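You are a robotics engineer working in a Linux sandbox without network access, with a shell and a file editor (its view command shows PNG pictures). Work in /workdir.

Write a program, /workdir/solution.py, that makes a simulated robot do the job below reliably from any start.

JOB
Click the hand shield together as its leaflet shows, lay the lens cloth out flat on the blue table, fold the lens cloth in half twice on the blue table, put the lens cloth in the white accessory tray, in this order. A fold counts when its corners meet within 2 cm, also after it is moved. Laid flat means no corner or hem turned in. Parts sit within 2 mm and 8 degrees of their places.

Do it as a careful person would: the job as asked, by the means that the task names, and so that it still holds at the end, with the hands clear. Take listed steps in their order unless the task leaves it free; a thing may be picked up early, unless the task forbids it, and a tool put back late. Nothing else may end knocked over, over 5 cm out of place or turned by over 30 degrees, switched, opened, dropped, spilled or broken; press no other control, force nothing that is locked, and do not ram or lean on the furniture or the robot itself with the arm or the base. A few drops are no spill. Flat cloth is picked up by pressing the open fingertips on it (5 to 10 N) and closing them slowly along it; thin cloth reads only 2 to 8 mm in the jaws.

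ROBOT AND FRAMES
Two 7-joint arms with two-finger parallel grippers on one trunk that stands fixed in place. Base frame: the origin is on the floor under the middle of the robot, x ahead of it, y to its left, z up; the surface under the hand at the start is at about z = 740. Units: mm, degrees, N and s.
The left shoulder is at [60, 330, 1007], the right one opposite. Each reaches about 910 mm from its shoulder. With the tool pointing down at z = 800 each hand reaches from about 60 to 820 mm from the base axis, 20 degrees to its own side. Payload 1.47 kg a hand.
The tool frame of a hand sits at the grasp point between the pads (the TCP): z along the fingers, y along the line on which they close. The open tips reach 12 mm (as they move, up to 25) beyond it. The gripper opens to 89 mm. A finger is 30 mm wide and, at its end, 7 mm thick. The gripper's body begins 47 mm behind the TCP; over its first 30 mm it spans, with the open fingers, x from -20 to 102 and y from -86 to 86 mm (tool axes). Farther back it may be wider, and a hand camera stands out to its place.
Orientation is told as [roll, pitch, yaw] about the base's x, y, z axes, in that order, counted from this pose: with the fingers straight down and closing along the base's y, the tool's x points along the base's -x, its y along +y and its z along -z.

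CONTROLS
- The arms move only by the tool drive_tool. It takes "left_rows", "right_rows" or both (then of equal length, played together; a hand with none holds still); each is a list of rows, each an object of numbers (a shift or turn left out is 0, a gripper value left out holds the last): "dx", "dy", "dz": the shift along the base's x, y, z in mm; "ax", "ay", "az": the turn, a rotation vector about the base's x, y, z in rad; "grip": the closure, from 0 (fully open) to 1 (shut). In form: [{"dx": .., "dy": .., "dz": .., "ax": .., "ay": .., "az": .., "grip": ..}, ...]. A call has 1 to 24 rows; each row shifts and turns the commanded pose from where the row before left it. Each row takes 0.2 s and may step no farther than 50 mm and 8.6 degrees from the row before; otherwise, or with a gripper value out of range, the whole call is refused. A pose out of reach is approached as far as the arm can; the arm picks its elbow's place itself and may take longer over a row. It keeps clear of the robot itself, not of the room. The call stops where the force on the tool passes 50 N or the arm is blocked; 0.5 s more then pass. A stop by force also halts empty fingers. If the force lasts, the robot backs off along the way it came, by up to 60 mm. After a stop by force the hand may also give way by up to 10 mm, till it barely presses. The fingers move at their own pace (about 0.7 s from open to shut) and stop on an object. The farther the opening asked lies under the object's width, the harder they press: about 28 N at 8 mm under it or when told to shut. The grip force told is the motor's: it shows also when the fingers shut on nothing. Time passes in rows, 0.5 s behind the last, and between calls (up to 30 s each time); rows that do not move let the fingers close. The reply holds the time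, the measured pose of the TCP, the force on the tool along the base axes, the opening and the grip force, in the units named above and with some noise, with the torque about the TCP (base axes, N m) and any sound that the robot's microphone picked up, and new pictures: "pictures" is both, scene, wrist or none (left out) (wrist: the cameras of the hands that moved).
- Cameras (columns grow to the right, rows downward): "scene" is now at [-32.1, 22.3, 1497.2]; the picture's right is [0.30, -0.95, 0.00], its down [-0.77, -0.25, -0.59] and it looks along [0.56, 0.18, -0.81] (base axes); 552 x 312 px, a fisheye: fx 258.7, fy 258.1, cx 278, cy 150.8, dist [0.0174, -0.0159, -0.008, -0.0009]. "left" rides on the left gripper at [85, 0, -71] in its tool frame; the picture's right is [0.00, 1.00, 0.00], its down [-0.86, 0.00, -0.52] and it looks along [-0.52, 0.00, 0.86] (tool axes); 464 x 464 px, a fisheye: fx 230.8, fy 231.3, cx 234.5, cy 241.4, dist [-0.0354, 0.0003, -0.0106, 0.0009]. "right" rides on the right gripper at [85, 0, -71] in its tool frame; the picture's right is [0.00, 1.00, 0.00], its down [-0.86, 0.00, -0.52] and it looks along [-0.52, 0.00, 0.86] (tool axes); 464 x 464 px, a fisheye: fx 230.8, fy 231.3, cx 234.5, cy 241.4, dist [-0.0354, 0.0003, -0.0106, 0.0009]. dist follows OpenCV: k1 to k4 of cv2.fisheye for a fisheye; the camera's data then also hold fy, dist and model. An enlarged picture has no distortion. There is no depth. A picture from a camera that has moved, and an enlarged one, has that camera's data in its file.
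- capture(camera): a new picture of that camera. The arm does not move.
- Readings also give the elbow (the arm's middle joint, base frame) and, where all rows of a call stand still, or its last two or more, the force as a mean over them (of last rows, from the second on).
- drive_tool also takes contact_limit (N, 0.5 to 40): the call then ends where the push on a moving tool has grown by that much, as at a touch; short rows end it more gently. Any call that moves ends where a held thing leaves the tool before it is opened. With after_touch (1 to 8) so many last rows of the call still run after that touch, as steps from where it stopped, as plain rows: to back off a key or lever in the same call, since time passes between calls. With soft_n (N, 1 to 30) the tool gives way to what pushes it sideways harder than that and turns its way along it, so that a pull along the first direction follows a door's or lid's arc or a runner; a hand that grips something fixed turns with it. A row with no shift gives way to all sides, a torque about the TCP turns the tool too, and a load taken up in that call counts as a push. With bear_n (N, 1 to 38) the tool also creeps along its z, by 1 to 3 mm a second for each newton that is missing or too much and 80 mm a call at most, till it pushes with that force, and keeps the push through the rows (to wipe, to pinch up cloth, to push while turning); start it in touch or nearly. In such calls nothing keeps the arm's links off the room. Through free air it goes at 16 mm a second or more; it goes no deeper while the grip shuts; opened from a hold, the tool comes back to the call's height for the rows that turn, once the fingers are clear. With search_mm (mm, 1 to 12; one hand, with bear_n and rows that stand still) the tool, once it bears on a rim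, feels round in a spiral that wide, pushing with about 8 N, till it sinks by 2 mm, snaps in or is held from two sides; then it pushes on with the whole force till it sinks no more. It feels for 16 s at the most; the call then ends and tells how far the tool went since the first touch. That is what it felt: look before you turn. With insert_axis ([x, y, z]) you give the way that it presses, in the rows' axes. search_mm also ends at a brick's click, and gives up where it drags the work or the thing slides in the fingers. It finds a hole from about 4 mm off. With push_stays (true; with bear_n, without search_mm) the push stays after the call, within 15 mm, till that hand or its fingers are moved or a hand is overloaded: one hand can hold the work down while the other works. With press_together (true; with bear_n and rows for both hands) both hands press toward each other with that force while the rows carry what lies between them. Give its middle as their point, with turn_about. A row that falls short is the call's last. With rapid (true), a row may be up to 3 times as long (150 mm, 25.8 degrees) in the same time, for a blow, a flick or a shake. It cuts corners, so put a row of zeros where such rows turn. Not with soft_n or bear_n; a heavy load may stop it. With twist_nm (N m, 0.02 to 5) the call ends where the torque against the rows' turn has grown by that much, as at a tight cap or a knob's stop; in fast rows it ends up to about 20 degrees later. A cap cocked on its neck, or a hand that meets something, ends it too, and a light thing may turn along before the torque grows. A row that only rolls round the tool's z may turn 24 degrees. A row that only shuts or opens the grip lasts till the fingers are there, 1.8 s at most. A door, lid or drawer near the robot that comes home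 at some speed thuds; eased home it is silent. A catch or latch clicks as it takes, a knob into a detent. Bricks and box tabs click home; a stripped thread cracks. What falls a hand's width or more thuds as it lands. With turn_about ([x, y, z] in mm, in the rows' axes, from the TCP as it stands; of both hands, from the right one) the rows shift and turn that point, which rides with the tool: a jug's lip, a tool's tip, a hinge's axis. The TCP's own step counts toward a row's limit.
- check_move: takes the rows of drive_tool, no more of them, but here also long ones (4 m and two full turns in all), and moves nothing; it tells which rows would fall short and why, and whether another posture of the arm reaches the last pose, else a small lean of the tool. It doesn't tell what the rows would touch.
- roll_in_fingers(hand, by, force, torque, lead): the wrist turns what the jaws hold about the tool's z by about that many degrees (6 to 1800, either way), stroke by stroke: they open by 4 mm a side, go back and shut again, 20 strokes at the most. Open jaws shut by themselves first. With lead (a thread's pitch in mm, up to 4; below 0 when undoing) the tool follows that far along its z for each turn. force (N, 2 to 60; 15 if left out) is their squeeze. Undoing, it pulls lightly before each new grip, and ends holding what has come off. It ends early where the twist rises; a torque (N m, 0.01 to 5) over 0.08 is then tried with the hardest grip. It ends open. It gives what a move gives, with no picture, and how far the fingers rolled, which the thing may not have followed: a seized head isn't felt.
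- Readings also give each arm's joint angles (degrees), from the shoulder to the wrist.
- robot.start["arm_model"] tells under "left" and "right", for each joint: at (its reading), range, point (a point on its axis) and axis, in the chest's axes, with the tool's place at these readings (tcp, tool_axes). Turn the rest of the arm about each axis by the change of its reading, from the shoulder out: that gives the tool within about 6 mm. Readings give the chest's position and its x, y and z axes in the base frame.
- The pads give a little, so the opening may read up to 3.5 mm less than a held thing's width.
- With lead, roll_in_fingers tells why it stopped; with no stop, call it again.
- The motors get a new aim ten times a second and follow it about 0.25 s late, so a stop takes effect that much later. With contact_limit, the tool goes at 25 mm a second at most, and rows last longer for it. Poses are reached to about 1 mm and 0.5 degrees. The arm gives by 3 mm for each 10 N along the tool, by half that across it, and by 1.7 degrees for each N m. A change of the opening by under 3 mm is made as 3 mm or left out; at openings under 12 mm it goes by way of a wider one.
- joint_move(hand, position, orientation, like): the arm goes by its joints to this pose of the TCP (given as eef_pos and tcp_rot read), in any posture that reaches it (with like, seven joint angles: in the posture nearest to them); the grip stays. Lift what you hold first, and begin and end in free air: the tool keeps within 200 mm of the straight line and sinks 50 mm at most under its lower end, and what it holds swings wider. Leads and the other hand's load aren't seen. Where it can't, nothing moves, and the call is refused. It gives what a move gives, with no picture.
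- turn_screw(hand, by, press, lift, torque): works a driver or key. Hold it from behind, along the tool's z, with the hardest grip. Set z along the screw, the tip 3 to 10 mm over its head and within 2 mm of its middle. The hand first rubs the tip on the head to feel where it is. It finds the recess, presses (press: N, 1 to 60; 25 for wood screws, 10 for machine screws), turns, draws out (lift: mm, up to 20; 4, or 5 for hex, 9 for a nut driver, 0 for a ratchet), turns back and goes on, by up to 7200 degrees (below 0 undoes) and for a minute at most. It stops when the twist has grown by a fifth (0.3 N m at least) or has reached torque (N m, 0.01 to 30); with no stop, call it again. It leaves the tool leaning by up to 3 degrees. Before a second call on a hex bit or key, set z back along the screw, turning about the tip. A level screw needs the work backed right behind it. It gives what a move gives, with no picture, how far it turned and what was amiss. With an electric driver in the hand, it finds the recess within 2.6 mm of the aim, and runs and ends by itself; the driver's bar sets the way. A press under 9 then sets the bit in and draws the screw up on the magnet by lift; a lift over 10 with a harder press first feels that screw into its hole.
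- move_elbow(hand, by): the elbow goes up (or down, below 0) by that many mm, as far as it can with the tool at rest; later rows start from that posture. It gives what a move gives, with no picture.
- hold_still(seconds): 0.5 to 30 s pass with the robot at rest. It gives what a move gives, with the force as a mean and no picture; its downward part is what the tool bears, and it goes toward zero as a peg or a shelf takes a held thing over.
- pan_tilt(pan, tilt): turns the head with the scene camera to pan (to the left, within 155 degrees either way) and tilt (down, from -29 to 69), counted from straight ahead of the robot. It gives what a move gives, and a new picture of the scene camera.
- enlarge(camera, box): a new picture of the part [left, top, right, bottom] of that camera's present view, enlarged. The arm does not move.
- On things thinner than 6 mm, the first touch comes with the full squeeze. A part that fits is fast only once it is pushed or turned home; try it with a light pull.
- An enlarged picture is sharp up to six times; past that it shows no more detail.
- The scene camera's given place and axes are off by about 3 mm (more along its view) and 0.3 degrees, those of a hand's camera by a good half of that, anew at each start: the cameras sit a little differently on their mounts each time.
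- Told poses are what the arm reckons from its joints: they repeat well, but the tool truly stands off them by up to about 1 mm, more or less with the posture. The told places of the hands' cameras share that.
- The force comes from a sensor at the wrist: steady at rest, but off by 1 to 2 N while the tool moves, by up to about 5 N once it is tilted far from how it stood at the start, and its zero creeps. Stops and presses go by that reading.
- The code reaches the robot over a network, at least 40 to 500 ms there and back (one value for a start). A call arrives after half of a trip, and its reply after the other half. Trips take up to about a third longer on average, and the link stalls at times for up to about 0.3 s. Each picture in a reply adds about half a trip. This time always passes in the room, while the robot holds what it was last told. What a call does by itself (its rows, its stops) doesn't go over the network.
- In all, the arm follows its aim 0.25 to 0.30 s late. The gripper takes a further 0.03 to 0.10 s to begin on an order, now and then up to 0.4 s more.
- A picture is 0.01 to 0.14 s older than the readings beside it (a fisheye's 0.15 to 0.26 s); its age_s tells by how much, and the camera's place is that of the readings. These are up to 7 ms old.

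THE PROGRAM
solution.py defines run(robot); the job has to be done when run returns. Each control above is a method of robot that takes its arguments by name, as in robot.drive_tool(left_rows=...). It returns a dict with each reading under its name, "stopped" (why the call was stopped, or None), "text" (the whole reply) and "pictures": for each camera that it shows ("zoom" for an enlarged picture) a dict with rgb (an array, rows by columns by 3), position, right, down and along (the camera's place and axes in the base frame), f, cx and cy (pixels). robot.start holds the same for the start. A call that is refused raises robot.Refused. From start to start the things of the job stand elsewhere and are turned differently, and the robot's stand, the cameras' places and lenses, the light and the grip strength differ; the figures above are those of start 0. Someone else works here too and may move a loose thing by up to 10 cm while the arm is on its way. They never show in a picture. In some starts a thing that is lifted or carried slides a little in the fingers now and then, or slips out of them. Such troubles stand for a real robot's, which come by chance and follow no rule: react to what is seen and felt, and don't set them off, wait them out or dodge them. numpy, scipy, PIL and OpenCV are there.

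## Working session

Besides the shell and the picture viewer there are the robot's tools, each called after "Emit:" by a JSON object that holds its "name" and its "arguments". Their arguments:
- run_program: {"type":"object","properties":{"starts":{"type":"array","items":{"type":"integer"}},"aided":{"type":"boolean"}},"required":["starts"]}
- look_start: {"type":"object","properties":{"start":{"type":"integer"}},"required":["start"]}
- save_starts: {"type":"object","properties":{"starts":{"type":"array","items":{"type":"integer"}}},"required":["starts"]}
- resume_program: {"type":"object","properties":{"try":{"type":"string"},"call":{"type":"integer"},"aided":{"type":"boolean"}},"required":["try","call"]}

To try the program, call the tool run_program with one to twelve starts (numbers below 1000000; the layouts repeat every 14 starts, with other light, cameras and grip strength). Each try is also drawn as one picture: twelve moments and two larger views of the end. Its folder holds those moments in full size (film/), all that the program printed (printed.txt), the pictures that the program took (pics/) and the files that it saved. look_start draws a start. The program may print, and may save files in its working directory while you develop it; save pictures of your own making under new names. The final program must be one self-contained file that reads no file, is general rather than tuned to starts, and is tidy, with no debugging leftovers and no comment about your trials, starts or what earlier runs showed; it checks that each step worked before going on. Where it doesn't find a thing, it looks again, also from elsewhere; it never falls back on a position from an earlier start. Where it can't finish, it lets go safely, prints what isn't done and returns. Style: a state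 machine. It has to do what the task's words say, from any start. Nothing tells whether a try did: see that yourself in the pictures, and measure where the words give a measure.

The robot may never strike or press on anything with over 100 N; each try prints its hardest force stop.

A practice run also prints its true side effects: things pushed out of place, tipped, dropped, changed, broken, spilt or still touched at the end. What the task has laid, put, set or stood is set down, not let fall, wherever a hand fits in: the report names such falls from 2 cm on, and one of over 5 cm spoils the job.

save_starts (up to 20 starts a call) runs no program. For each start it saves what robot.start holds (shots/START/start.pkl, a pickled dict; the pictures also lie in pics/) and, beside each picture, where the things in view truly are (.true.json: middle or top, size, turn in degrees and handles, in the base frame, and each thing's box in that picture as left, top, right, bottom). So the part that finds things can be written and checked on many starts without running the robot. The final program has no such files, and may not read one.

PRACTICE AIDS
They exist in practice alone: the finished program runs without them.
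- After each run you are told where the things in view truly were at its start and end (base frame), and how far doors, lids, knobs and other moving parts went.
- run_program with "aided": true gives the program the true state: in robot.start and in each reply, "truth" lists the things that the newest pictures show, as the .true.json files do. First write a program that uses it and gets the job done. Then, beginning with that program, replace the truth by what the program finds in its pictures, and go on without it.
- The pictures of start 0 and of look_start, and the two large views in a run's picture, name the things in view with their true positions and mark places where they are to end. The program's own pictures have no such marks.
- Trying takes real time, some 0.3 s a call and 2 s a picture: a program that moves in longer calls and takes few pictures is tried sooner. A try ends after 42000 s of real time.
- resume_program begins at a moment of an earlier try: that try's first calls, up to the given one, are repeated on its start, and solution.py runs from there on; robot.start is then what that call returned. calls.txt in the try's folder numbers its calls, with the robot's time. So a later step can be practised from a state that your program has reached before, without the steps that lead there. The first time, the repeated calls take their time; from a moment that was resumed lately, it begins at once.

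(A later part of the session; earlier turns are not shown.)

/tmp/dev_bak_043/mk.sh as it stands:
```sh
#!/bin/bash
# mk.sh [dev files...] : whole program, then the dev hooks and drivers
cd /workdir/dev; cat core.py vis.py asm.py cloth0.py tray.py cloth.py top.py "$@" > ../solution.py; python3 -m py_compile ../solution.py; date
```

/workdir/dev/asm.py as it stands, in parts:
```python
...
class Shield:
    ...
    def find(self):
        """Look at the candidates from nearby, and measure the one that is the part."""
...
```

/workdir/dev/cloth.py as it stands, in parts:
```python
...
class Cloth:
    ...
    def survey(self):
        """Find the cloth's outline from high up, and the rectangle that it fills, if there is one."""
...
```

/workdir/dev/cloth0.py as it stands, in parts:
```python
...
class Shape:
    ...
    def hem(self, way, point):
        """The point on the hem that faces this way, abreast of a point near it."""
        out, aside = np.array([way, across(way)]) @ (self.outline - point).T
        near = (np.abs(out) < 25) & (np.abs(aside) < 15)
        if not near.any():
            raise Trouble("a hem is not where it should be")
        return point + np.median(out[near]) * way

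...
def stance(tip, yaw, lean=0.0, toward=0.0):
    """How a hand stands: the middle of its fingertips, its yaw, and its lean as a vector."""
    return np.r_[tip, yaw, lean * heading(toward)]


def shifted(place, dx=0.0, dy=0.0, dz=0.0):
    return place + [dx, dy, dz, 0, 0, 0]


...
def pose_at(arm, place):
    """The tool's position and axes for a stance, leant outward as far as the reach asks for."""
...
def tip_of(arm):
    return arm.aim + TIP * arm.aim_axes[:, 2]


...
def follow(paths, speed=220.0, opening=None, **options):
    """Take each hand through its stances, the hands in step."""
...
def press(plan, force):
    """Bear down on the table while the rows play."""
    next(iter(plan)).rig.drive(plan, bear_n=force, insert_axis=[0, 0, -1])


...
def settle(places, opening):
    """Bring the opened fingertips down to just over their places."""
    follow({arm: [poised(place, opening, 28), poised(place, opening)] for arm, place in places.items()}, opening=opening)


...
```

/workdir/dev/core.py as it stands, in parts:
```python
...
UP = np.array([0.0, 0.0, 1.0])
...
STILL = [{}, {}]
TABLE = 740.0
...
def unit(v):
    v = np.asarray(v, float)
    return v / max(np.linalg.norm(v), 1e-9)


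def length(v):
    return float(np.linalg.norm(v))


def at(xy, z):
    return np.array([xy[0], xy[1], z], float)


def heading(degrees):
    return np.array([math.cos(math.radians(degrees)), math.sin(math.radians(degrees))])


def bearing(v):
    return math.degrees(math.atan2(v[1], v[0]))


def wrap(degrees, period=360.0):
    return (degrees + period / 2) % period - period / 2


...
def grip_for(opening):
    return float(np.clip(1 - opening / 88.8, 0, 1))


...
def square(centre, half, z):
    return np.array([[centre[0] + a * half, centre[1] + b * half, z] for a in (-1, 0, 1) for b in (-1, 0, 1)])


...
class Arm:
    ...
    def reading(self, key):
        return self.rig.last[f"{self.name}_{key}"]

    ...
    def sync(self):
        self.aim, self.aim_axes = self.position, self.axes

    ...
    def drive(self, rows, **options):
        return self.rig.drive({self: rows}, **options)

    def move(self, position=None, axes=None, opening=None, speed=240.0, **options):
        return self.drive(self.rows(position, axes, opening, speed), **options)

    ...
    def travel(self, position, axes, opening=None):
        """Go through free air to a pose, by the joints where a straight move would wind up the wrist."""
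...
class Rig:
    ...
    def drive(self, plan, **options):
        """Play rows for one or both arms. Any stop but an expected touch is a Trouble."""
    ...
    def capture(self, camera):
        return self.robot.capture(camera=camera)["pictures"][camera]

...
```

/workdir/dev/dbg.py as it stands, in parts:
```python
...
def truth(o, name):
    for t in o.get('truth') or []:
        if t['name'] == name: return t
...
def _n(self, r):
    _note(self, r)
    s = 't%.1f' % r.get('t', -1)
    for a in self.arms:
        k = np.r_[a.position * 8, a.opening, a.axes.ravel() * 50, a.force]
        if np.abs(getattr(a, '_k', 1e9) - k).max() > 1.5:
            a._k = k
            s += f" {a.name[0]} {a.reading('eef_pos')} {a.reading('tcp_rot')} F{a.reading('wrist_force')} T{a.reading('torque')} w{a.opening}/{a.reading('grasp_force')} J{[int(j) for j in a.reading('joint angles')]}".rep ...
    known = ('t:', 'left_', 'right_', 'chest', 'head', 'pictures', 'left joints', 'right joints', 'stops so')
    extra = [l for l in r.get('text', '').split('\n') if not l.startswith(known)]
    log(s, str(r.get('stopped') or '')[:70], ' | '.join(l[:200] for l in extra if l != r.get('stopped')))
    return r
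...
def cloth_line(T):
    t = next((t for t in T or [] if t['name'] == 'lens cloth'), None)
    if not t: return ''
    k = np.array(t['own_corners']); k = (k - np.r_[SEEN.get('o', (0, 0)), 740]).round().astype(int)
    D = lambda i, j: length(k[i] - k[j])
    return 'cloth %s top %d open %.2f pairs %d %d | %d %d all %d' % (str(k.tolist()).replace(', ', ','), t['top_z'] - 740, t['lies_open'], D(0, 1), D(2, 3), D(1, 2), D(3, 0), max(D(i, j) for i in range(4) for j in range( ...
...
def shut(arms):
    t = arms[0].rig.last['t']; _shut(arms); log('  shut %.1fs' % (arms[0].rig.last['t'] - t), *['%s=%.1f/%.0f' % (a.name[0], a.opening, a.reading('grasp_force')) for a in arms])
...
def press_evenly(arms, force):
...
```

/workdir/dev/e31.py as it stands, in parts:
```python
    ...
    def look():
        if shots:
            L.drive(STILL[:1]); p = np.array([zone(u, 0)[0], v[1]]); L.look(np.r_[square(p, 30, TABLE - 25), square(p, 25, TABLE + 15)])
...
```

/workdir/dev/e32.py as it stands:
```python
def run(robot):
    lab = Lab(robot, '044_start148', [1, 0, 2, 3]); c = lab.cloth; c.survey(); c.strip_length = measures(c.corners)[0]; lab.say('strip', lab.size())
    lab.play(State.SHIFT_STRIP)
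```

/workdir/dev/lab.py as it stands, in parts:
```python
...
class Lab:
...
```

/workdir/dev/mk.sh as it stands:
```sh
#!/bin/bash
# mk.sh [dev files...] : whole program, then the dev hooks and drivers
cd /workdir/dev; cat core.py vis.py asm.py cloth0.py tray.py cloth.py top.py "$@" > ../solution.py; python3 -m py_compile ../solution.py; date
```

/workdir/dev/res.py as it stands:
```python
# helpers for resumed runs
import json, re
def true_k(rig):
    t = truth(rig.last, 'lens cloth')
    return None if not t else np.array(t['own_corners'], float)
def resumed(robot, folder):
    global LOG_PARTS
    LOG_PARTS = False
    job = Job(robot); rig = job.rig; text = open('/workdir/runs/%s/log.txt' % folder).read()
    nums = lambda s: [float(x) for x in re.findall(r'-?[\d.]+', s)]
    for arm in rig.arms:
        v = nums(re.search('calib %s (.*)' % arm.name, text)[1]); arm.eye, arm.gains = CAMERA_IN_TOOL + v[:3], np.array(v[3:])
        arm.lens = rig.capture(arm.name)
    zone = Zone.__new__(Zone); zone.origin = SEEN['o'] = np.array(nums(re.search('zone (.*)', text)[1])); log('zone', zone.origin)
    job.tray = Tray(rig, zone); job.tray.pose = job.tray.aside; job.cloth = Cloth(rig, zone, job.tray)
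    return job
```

```bash
cd /workdir; cat > dev/v71.py <<'E'
import json, glob, sys, numpy as np
np.set_printoptions(suppress=True, precision=1, linewidth=220)
L = np.linalg.norm
def frame(r, tray):
    c = np.array(r['rect']); U = (c[3]-c[0]) / L(c[3]-c[0]); A = np.array([U, [-U[1], U[0]]]); return -A if tray else A
for run in sys.argv[1:]:
  rows = []
  for f in sorted(glob.glob(f'/workdir/runs/{run}_start*/fold.jsonl')):
    s = f.split('start')[1].split('/')[0]; R = [json.loads(l) for l in open(f)]
    log = open(f.replace('fold.jsonl', 'log.txt')).read()
    import re
    pins = re.findall(r'pinch 46 l\[.*?\]=([\d.]+)/(\d+)', log); n = -1
    for a, b in zip(R, R[1:]):
        if a['tag'] == 'packet' and b['tag'] == 'stowed' and a['rect'] and b['rect']:
            n += 1
            rel = lambda r, t: (np.array(r['k'])[:, :2] - np.array(r['k'])[1, :2]) @ frame(r, t).T
            p, q = rel(a, 0), rel(b, 1); d = q - p; rows.append(d[[0, 2, 3]].ravel())
            print(s, int(a['t']), 'before Tn,Ln,Lf', p[[0,2,3]].round().ravel(), ' change', d[[0,2,3]].round().ravel(), pins[n] if n < len(pins) else '', 'top', a['top'], b['top'], 'mid', (np.mean(b['rect'], 0) - [130, 512]).round())
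  print(run, 'mean', np.mean(rows, 0), 'sd', np.std(rows, 0))
E
python3 dev/v71.py 066 059 2>&1 | cut -c1-200
```

```text
173 1132 before Tn,Ln,Lf [-12.   2. -15.   2.  -4.   2.]  change [13. -6.  9. -6.  1. -2.] ('2.3', '28') top 16.0 28.0 mid [ 4. -1.]
174 625 before Tn,Ln,Lf [ -8.  -2.  -9.  -6.  -6. -12.]  change [ 10. -13.   6. -10.   1.   3.] ('2.0', '9') top 20.0 29.0 mid [20.  8.]
174 1555 before Tn,Ln,Lf [ -7.   2. -14.  -4.  -5. -11.]  change [ 13. -12.  12. -10.   1.   3.] ('2.3', '3') top 22.0 27.0 mid [25. 11.]
175 784 before Tn,Ln,Lf [ -3.   9.  -4.   5.  -5. -11.]  change [12.  1.  2. -9.  2.  1.] ('2.7', '5') top 18.0 31.0 mid [16.  3.]
176 450 before Tn,Ln,Lf [ 0.  8. -7.  3. -2. -6.]  change [ 8. -5.  7. -2. -1.  1.] ('2.4', '5') top 18.0 26.0 mid [8. 3.]
176 986 before Tn,Ln,Lf [-8. -1. -7. -3. -4. -7.]  change [21. 10.  4. -5. -0.  2.] ('2.9', '4') top 21.0 31.0 mid [22.  8.]
176 1461 before Tn,Ln,Lf [ -7.   2. -11.  -2.  -2.  -6.]  change [ 13. -11.   8.  -8.   1.   1.] ('1.9', '8') top 19.0 31.0 mid [17.  7.]
177 461 before Tn,Ln,Lf [-13.   4. -13.  -0. -12. -14.]  change [12.  2.  4.  1.  1. -2.] ('3.2', '28') top 20.0 33.0 mid [-1.  6.]
177 910 before Tn,Ln,Lf [-9. -3. -8. -4. -8. -8.]  change [12.  2.  2. -1.  3.  4.] ('2.8', '6') top 18.0 25.0 mid [ 1. -2.]
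177 1390 before Tn,Ln,Lf [-0.  2. -6.  2. -1. -6.]  change [  7. -18.   4. -15.  -0.   0.] ('1.6', '5') top 18.0 24.0 mid [27. 10.]
177 1692 before Tn,Ln,Lf [ -6.   1.  -5.   2.  -3. -11.]  change [ 18. -15.   9. -18.   1.   2.] ('1.6', '28') top 17.0 25.0 mid [22. -5.]
178 1448 before Tn,Ln,Lf [ -0.   2. -10.  -0.   1.  -8.]  change [10. -1.  9.  1.  0.  3.] ('3.3', '8') top 16.0 31.0 mid [10. 14.]
179 715 before Tn,Ln,Lf [-15.   4. -11.   5. -13. -10.]  change [15.  4.  3. -8.  2. -1.] ('2.7', '8') top 19.0 29.0 mid [ 0. -1.]
179 1791 before Tn,Ln,Lf [-10.   5.  -6.   2.  -7. -13.]  change [ -4. -16.   0. -13.  -2.  -0.] ('2.7', '6') top 17.0 35.0 mid [ -1. -14.]
180 1774 before Tn,Ln,Lf [-10.  -8.  -8.  -9.  -2.  -4.]  change [ 13. -11.   3.  -8.   0.   2.] ('1.7', '28') top 17.0 22.0 mid [11.  3.]
181 1010 before Tn,Ln,Lf [-11. -12. -11. -12.  -0.  -6.]  change [15. -6.  8. -8. -0.  1.] ('1.6', '28') top 18.0 18.0 mid [7. 0.]
181 1749 before Tn,Ln,Lf [-3.  4. -7. -1.  1. -5.]  change [ 16. -13.   7.  -8.  -1.  -0.] ('1.9', '4') top 19.0 26.0 mid [15. -0.]
182 1072 before Tn,Ln,Lf [ 1. -3. -5. -0. -1. -3.]  change [ 6.  8.  3.  2. -1.  2.] ('2.0', '9') top 14.0 25.0 mid [-5. -4.]
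182 1573 before Tn,Ln,Lf [  5.   5.  -6.  -2.  -7. -16.]  change [ 0. -8.  2. -6.  0. -1.] ('2.5', '28') top 21.0 28.0 mid [9. 6.]
183 1148 before Tn,Ln,Lf [-11.  -4. -13.  -5.  -2.  -0.]  change [14.  1.  6. -1. -0.  0.] ('2.7', '13') top 16.0 29.0 mid [-0. -2.]
066 mean [11.3 -5.4  5.5 -6.5  0.4  1. ] sd [5.7 8.1 3.1 5.2 1.1 1.6]
162 1665 before Tn,Ln,Lf [ 1.  2. -8. -1. -3. -4.]  change [ 3. -8.  2. -5.  1.  2.] ('2.2', '4') top 13.0 22.0 mid [15.  6.]
164 1241 before Tn,Ln,Lf [ -9. -12.  -7.  -9.  -0.   4.]  change [ 13. -13.  19. -11.   3.  -6.] ('3.6', '4') top 28.0 35.0 mid [15.  6.]
166 607 before Tn,Ln,Lf [-10.  -2. -23.  -7.  -7.  -6.]  change [15. -5. 16. -3.  8.  2.] ('3.2', '11') top 23.0 46.0 mid [18. 23.]
166 1750 before Tn,Ln,Lf [ 4.  0. -6. -3. -5. -8.]  change [ 3. -7.  2. -4.  1.  2.] ('2.5', '3') top 13.0 25.0 mid [17. 12.]
168 505 before Tn,Ln,Lf [ 4.  8. -7. -0. -8. -3.]  change [ -1. -30.   4. -27.   2.  -3.] ('3.2', '28') top 24.0 35.0 mid [23.  1.]
168 1176 before Tn,Ln,Lf [-15.  -3. -14.  -2. -22. -10.]  change [ 8.  1.  2. -5.  4.  1.] ('2.8', '10') top 20.0 33.0 mid [3. 1.]
170 654 before Tn,Ln,Lf [ -8.  -6. -14. -12.  -4.  -9.]  change [  5. -13.  -3.  -8.   0.   3.] ('3.2', '7') top 22.0 38.0 mid [15.  2.]
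170 1296 before Tn,Ln,Lf [ 7.  3. -8. -2. -3. -3.]  change [-11.  -3. -11.  -0.  -3.  -0.] ('4.4', '7') top 27.0 31.0 mid [ 0. -8.]
171 1197 before Tn,Ln,Lf [ 1. 20. -5. 22. -3. -2.]  change [ 7. -6.  5. -7.  2. -1.] ('3.1', '4') top 22.0 36.0 mid [9. 7.]
059 mean [ 4.7 -9.3  4.  -7.8  1.9 -0. ] sd [7.2 8.5 8.6 7.3 2.8 2.7]
```

```bash
cd /workdir; python3 dev/pv.py 4 115 0.72 66:173:112@130,512 66:174:59@130,512 66:175:70@130,512 66:176:99@130,512 66:177:49@130,512 66:177:132@130,512 66:177:159@130,512 66:179:77@130,512 66:179:163@130,512 66:180:161@130,512 66:181:98@130,512 66:182:139@130,512; cp pics/m.png pics/m1.png; python3 dev/pv.py 4 36 0.225 66:173:113 66:174:60 66:175:71 66:176:50 66:177:50 66:177:133 66:177:160 66:179:78 66:179:164 66:180:162 66:181:99 66:182:140; grep -v '^t[0-9]' runs/066_start182/log.txt | sed -n '/K packet/,/JUDGE/p' | head -14 | cut -c1-200
```

```text
  K packet [[17, 188, 8], [22, 186, 5], [10, 181, 4], [17, 175, 3]] all 14 {'fills': True, 'ok': True, 'scatter': 10.1, 'curl': 0.0}
== STOW_CLOTH t677
  even l 12/11N 2/8N
  shut 6.1s l=2.0/10
  pinch 46 l[129  60]=2.0/9
  ct stow cloth [[218,412,9],[196,436,11],[220,440,13],[222,422,16]] top 34 open 0.27 pairs 32 18 | 24 12 all 32
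  pic 068_find cloth [[218,412,9],[196,436,11],[220,440,13],[222,422,16]] top 34 open 0.27 pairs 32 18 | 24 12 all 32
    fit white tray [448.7 836.6 740. ] yaw 0.1 moved [-0.07 -1.91  0.  ] [0.  0.  0.1] share 1.00
!! the cloth does not lie folded in the tray
== FREE_CLOTH t711
== JUDGE_CLOTH t711
  K packet [[31, 181, 13], [30, 184, 1], [25, 184, 8], [29, 181, 1]] all 12 {'fills': True, 'ok': True, 'scatter': 9.1, 'curl': 3.6}
== STOW_CLOTH t1072
  even l 2/10N
```

View /workdir/pics/m1.png

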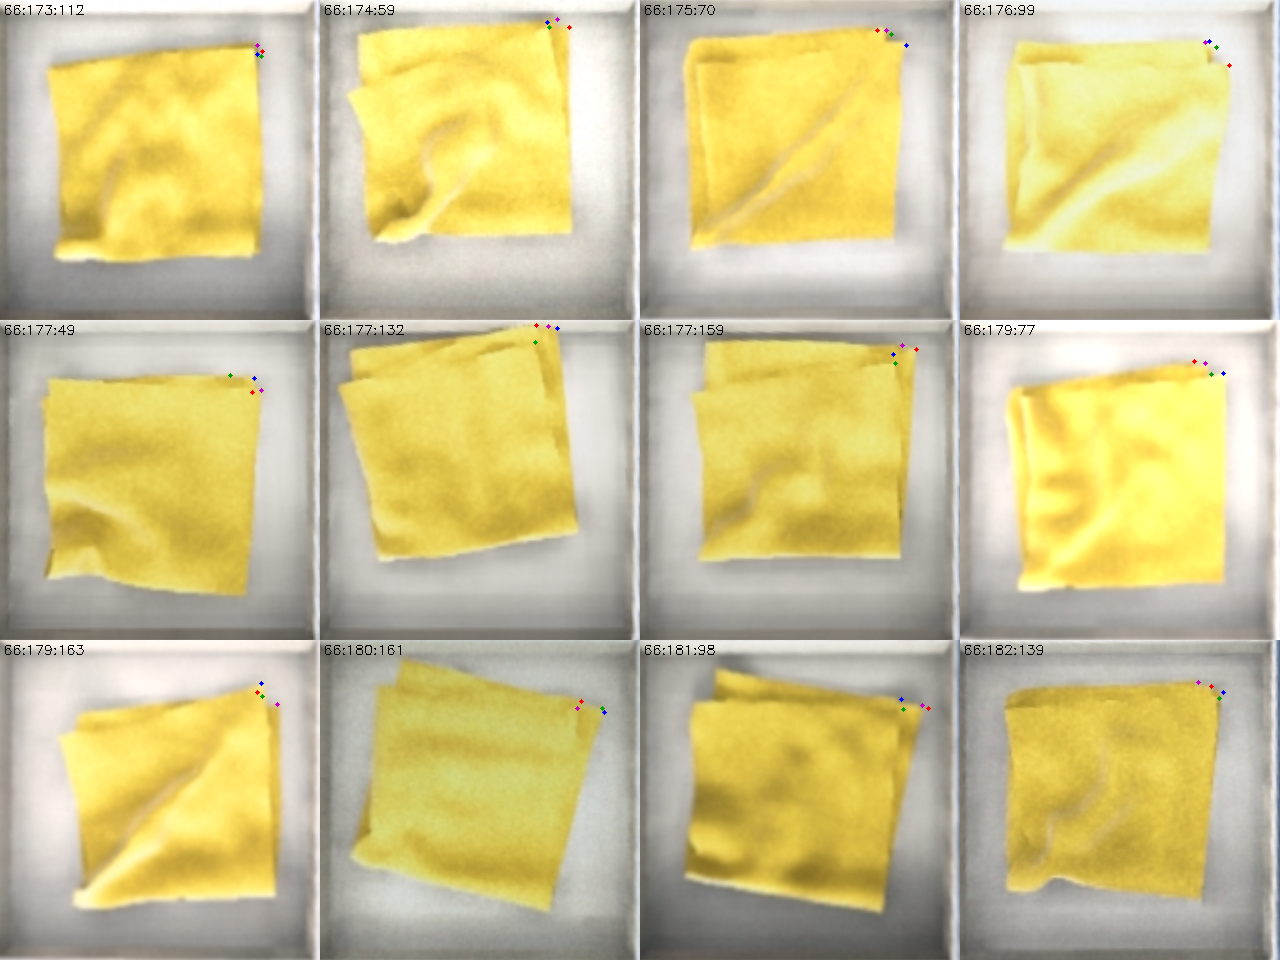

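View /workdir/pics/m.png

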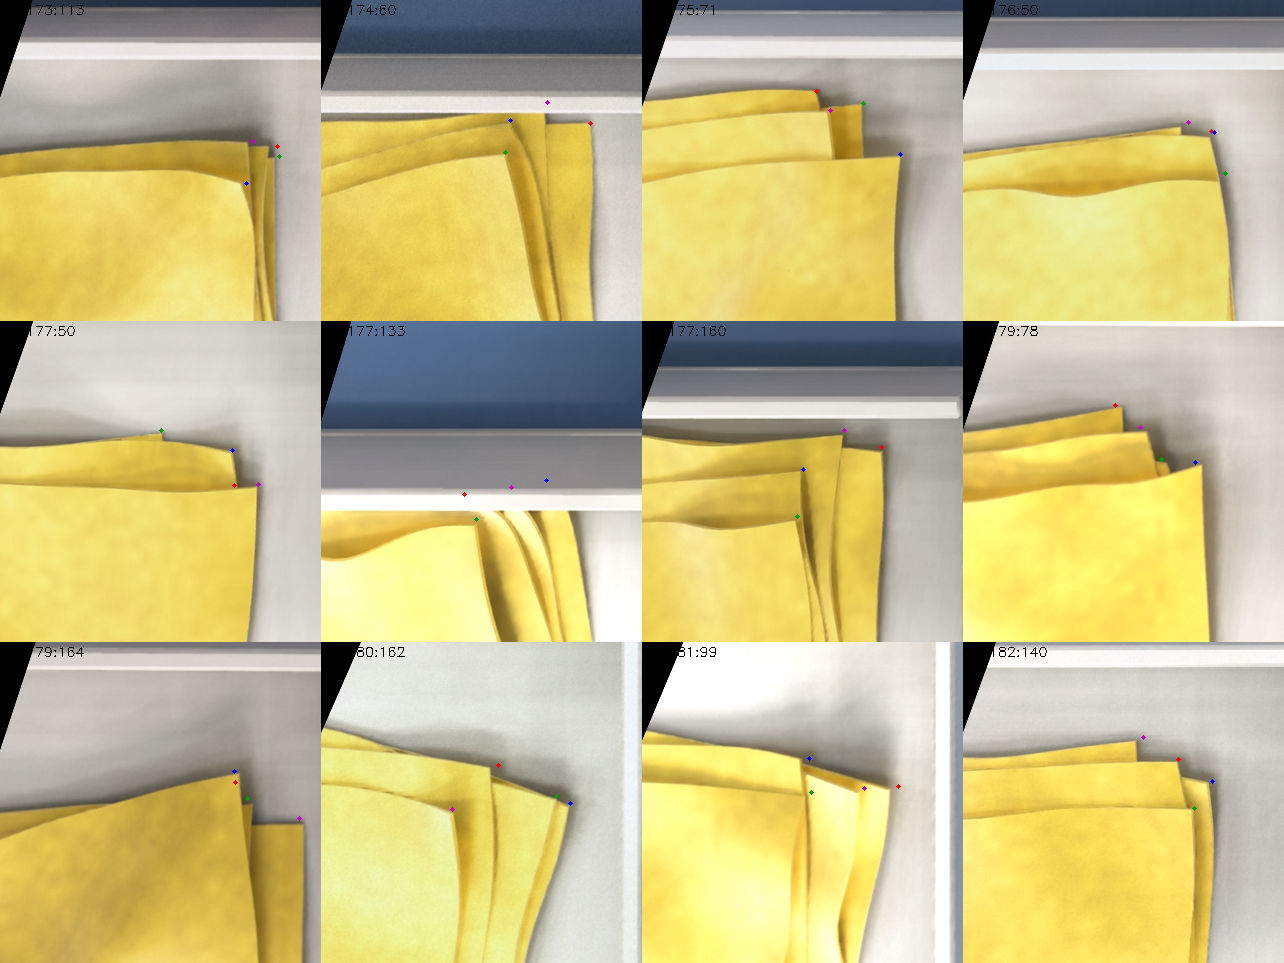

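```bash
cd /workdir/dev; grep -n "" ../runs/065_start148/calls.txt | sed -n '178,204p' | cut -c1-120; cat > e34.py <<'E'
def rel(lab, tag, *more):
    lab.rig.drive({lab.rig.left: STILL[:1]})
    k = true_k(lab.rig)[lab.ids] - np.r_[lab.cloth.zone.origin, 740]; d = (k - k[1])[:, :2] @ np.array([heading(lab.way), heading(lab.way + 90)]).T
    print('%-8s t%.0f Tf %s  Tn,Ln,Lf %s z %s all %.0f top %.0f w %.1f/%.0f' % (tag, lab.rig.last['t'], k[1, :2].round(), d[[0, 2, 3]].round().ravel(), k[[0, 2, 3, 1], 2].round(), max(length(a - b) for a in k for b in k),
          truth(lab.rig.last, 'lens cloth')['top_z'] - 740, lab.rig.left.opening, lab.rig.left.reading('grasp_force')), *more)
def shot(lab, p, half=40):
    lab.rig.left.look(np.r_[square(p[:2], half, TABLE), square(p[:2], 20, TABLE + 40)])
def loop_pinch(lab, inside=28, opening=38, still_inner=True, aside=0, force=8, lean=0, shots=True):
    c, L = lab.cloth, lab.rig.left; k = c.corners; way = lab.way = bearing(k[3] - k[0]); U = heading(way)
    edge = c.shape.hem(U, k[2:].mean(0) + aside * heading(way + 90)); centre = edge + (opening / 2 - inside) * U
    place = stance(at(centre, TABLE), way + 90)
    rel(lab, 'start'); L.travel(*pose_at(L, shifted(place, dz=90)), opening); settle({L: shifted(place, dz=12)}, opening)
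    if shots: shot(lab, centre)
    press_evenly([L], force); rel(lab, 'down', L.force)
    if shots: shot(lab, centre)
    with suppress(Slip):
        if still_inner:
            widths = np.linspace(opening, 10, 5); step = (widths[0] - widths[1]) / 2
            rows = [L.rows(L.aim - at(step * U, 0), opening=w)[0] for w in widths[:-1]] + L.rows(L.aim - at(3 * U, 0), opening=10)
            press({L: rows + [{}]}, force); rel(lab, 'swept', L.force)
            if shots: shot(lab, centre)
        shut([L]); rel(lab, 'shut'); L.move(L.aim + 15 * UP)
    L.sync(); rel(lab, 'up')
    if shots: shot(lab, centre)
def haul(lab, high=72, shots=True):
    c, L = lab.cloth, lab.rig.left; tray = c.tray.pose; way = lab.way
    entry = heading(tray.yaw + 90); start, end = tip_of(L)[:2], tray.origin[:2] + 58 * entry
    knots = np.array([start, start + 70 * heading(way + 50), end - 250 * entry, end])
    points = interpolate.BSpline([0, 0, 0, 0, 1, 1, 1, 1], knots, 3)(np.linspace(0, 1, 25)); path = []
    for before, point in zip(points, points[1:]):
        way += math.degrees(length(point - before) / 85 * math.sin(math.radians(bearing(point - before) - way)))
        height = np.interp(length(point - end), [0, 100, 140, 230, 320], [18, 50, high, high, 24])
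        path.append(stance(at(point, TABLE + height), way + 90))
    follow({L: path[:14]}, 160); lab.way = path[13][3] - 90; rel(lab, 'half')
    if shots: lab.rig.capture('scene')
    follow({L: path[14:]}, 160); lab.way = way; rel(lab, 'there')
    press({L: [{}, {}, {"grip": grip_for(40)}, {}]}, 3); L.move(L.aim + 80 * UP); rel(lab, 'free')
    c.tray.find()
def tidy_test(lab, moves):
    c, L = lab.cloth, lab.rig.left; U, V = heading(lab.way), heading(lab.way + 90)
    for force, du, dv in moves:
        k = true_k(lab.rig)[lab.ids][0, :2]; inward = unit(U - V); place = stance(at(k + 36 * inward, TABLE + 4), 180 + wrap(bearing(inward), 180))
        follow({L: [shifted(place, dz=60)]}, opening=26); settle({L: shifted(place, dz=8)}, 26); press({L: 3 * [{}]}, force)
        with suppress(Slip):
            press({L: L.rows(L.aim + at(du * U + dv * V, 0), speed=25) + [{}]}, force); L.move(L.aim + 15 * UP)
        L.move(L.aim + 40 * UP); rel(lab, 'rub', force, du, dv)
def run(robot):
    lab = Lab(robot, '044_start148', [1, 0, 2, 3]); c = lab.cloth; c.survey()
    loop_pinch(lab); haul(lab); tidy_test(lab, [(3, -8, 0), (3, 0, 8), (8, 8, -8)])
E
./mk.sh dbg.py res.py lab.py e34.py
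```

```text
178:178 292.1 s drive_tool
179:179 293.4 s drive_tool
180:180 295.9 s joint_move
181:181 297.2 s drive_tool
182:182 297.2 s capture
183:183 299.6 s drive_tool
184:184 299.7 s capture
185:185 303.0 s drive_tool
186:186 303.1 s enlarge
187:187 304.0 s drive_tool
188:188 308.4 s drive_tool
189:189 309.6 s drive_tool
190:190 310.9 s drive_tool
191:191 312.3 s drive_tool
192:192 318.1 s drive_tool
193:193 319.1 s drive_tool
194:194 324.5 s drive_tool
195:195 328.2 s drive_tool
196:196 330.0 s drive_tool
197:197 331.1 s drive_tool
198:198 335.4 s drive_tool
199:199 335.5 s capture
200:200 337.6 s drive_tool
201:201 337.7 s enlarge
202:202 338.6 s drive_tool
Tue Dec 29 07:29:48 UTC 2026
```

Emit:
{"name": "resume_program", "arguments": {"try": "065_start148", "call": 183, "aided": true}}

```text
start 148: the program ran to its end; ended at 355 s after 52 calls; force stops 0; side effects: hs tray was pushed out of place; picture: runs/067_start148/film.png
truly, at the start (base frame, mm): clear cover glass middle [690.0, -138.0, 759.0], turned -90.0 degrees; dark green filter glass middle [610.0, -138.0, 759.0], turned -90.0 degrees; clear cover glass middle [530.0, -138.0, 759.0], turned -90.0 degrees; yellow glass retainer middle [448.0, -138.0, 756.0], turned -90.0 degrees; black shield grip middle [434.0, 55.0, 771.0], turned 0.0 degrees; lens cloth middle [574.0, 271.0, 760.0], its own corners [[549.0, 383.0, 741.0], [624.0, 298.0, 742.0], [525.0, 169.0, 755.0], [575.0, 186.0, 791.0]], 21% lying open; blue table top [720.0, 340.0, 740.0], turned -90.0 degrees; white accessory tray top [552.0, 615.0, 744.0], turned -71.0 degrees; short kitting board middle [570.0, -20.0, 749.0], turned -90.0 degrees; hand shield middle [604.0, 58.0, 766.0], turned -90.0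 degrees
truly, at the end (base frame, mm): clear cover glass middle [690.0, -138.0, 759.0], turned -90.0 degrees; dark green filter glass middle [610.0, -138.0, 759.0], turned -90.0 degrees; clear cover glass middle [530.0, -138.0, 759.0], turned -90.0 degrees; yellow glass retainer middle [448.0, -138.0, 756.0], turned -90.0 degrees; black shield grip middle [434.0, 55.0, 771.0], turned 0.0 degrees; lens cloth middle [511.0, 691.0, 747.0], its own corners [[441.0, 620.0, 745.0], [442.0, 617.0, 747.0], [441.0, 619.0, 746.0], [447.0, 620.0, 745.0]], 26% lying open; blue table top [720.0, 340.0, 740.0], turned -90.0 degrees; white accessory tray top [501.0, 685.0, 744.0], turned -90.0 degrees; white accessory tray middle [501.0, 685.0, 755.0], turned -90.0 degrees; short kitting board middle [570.0, -20.0, 749.0], turned -90.0 degrees; folded orange t-shirt middle [616.0, 958.0, 749.0], turned -91.0 degrees; folded orange t-shirt middle [610.0, 966.0, 769.0], turned -89.0 degrees; hand shield middle [604.0, 58.0, 766.0], turned -90.0 degrees; orange t-shirt middle [907.0, 707.0, 784.0], its own corners (two of the hem, then the upper outer ends) [[813.0, 699.0, 743.0], [918.0, 726.0, 742.0], [826.0, 579.0, 752.0], [838.0, 767.0, 741.0]], the middle of its top edge [1017.0, 676.0, 744.0], 12% lying open
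start    t302 Tf [ 25. 186.]  Tn,Ln,Lf [-2.  5. -5.  3. -2. -7.] z [3. 2. 1. 1.] all 12 top 17 w 18.1/0
down     t312 Tf [ 25. 186.]  Tn,Ln,Lf [-1.  5. -5.  3. -2. -7.] z [3. 2. 1. 1.] all 12 top 17 w 38.5/2 [-1.4  0.1  8.2]
swept    t314 Tf [ 24. 186.]  Tn,Ln,Lf [-1.  5. -4.  4. -2. -6.] z [3. 2. 1. 1.] all 11 top 23 w 11.8/7 [ 2.5 -0.2  7.6]
shut     t317 Tf [ 20. 187.]  Tn,Ln,Lf [-2.  4. -5.  3. -2. -7.] z [3. 2. 1. 1.] all 11 top 22 w 3.3/28
up       t319 Tf [ 18. 187.]  Tn,Ln,Lf [-2.  5. -4.  4. -2. -6.] z [3. 2. 1. 1.] all 11 top 28 w 3.3/28
half     t323 Tf [ 64. 212.]  Tn,Ln,Lf [-2.  4. -4.  3. -2. -6.] z [3. 2. 1. 1.] all 10 top 67 w 3.3/28
there    t327 Tf [ 61. 441.]  Tn,Ln,Lf [-4. -1. -2.  0. -1. -6.] z [7. 6. 5. 5.] all 6 top 33 w 3.3/28
free     t330 Tf [ 61. 441.]  Tn,Ln,Lf [-4. -1. -2.  0. -1. -6.] z [7. 6. 5. 5.] all 6 top 19 w 40.0/0
rub      t341 Tf [ 61. 441.]  Tn,Ln,Lf [-4. -1. -2.  0. -1. -5.] z [6. 6. 5. 5.] all 5 top 19 w 25.9/0 3 -8 0
rub      t348 Tf [ 61. 441.]  Tn,Ln,Lf [-4. -1. -2.  0. -1. -5.] z [7. 6. 5. 5.] all 5 top 19 w 25.9/0 3 0 8
rub      t355 Tf [ 69. 448.]  Tn,Ln,Lf [-3. -1. -1.  0. -0. -6.] z [7. 6. 5. 5.] all 6 top 18 w 25.9/0 8 8 -8
```

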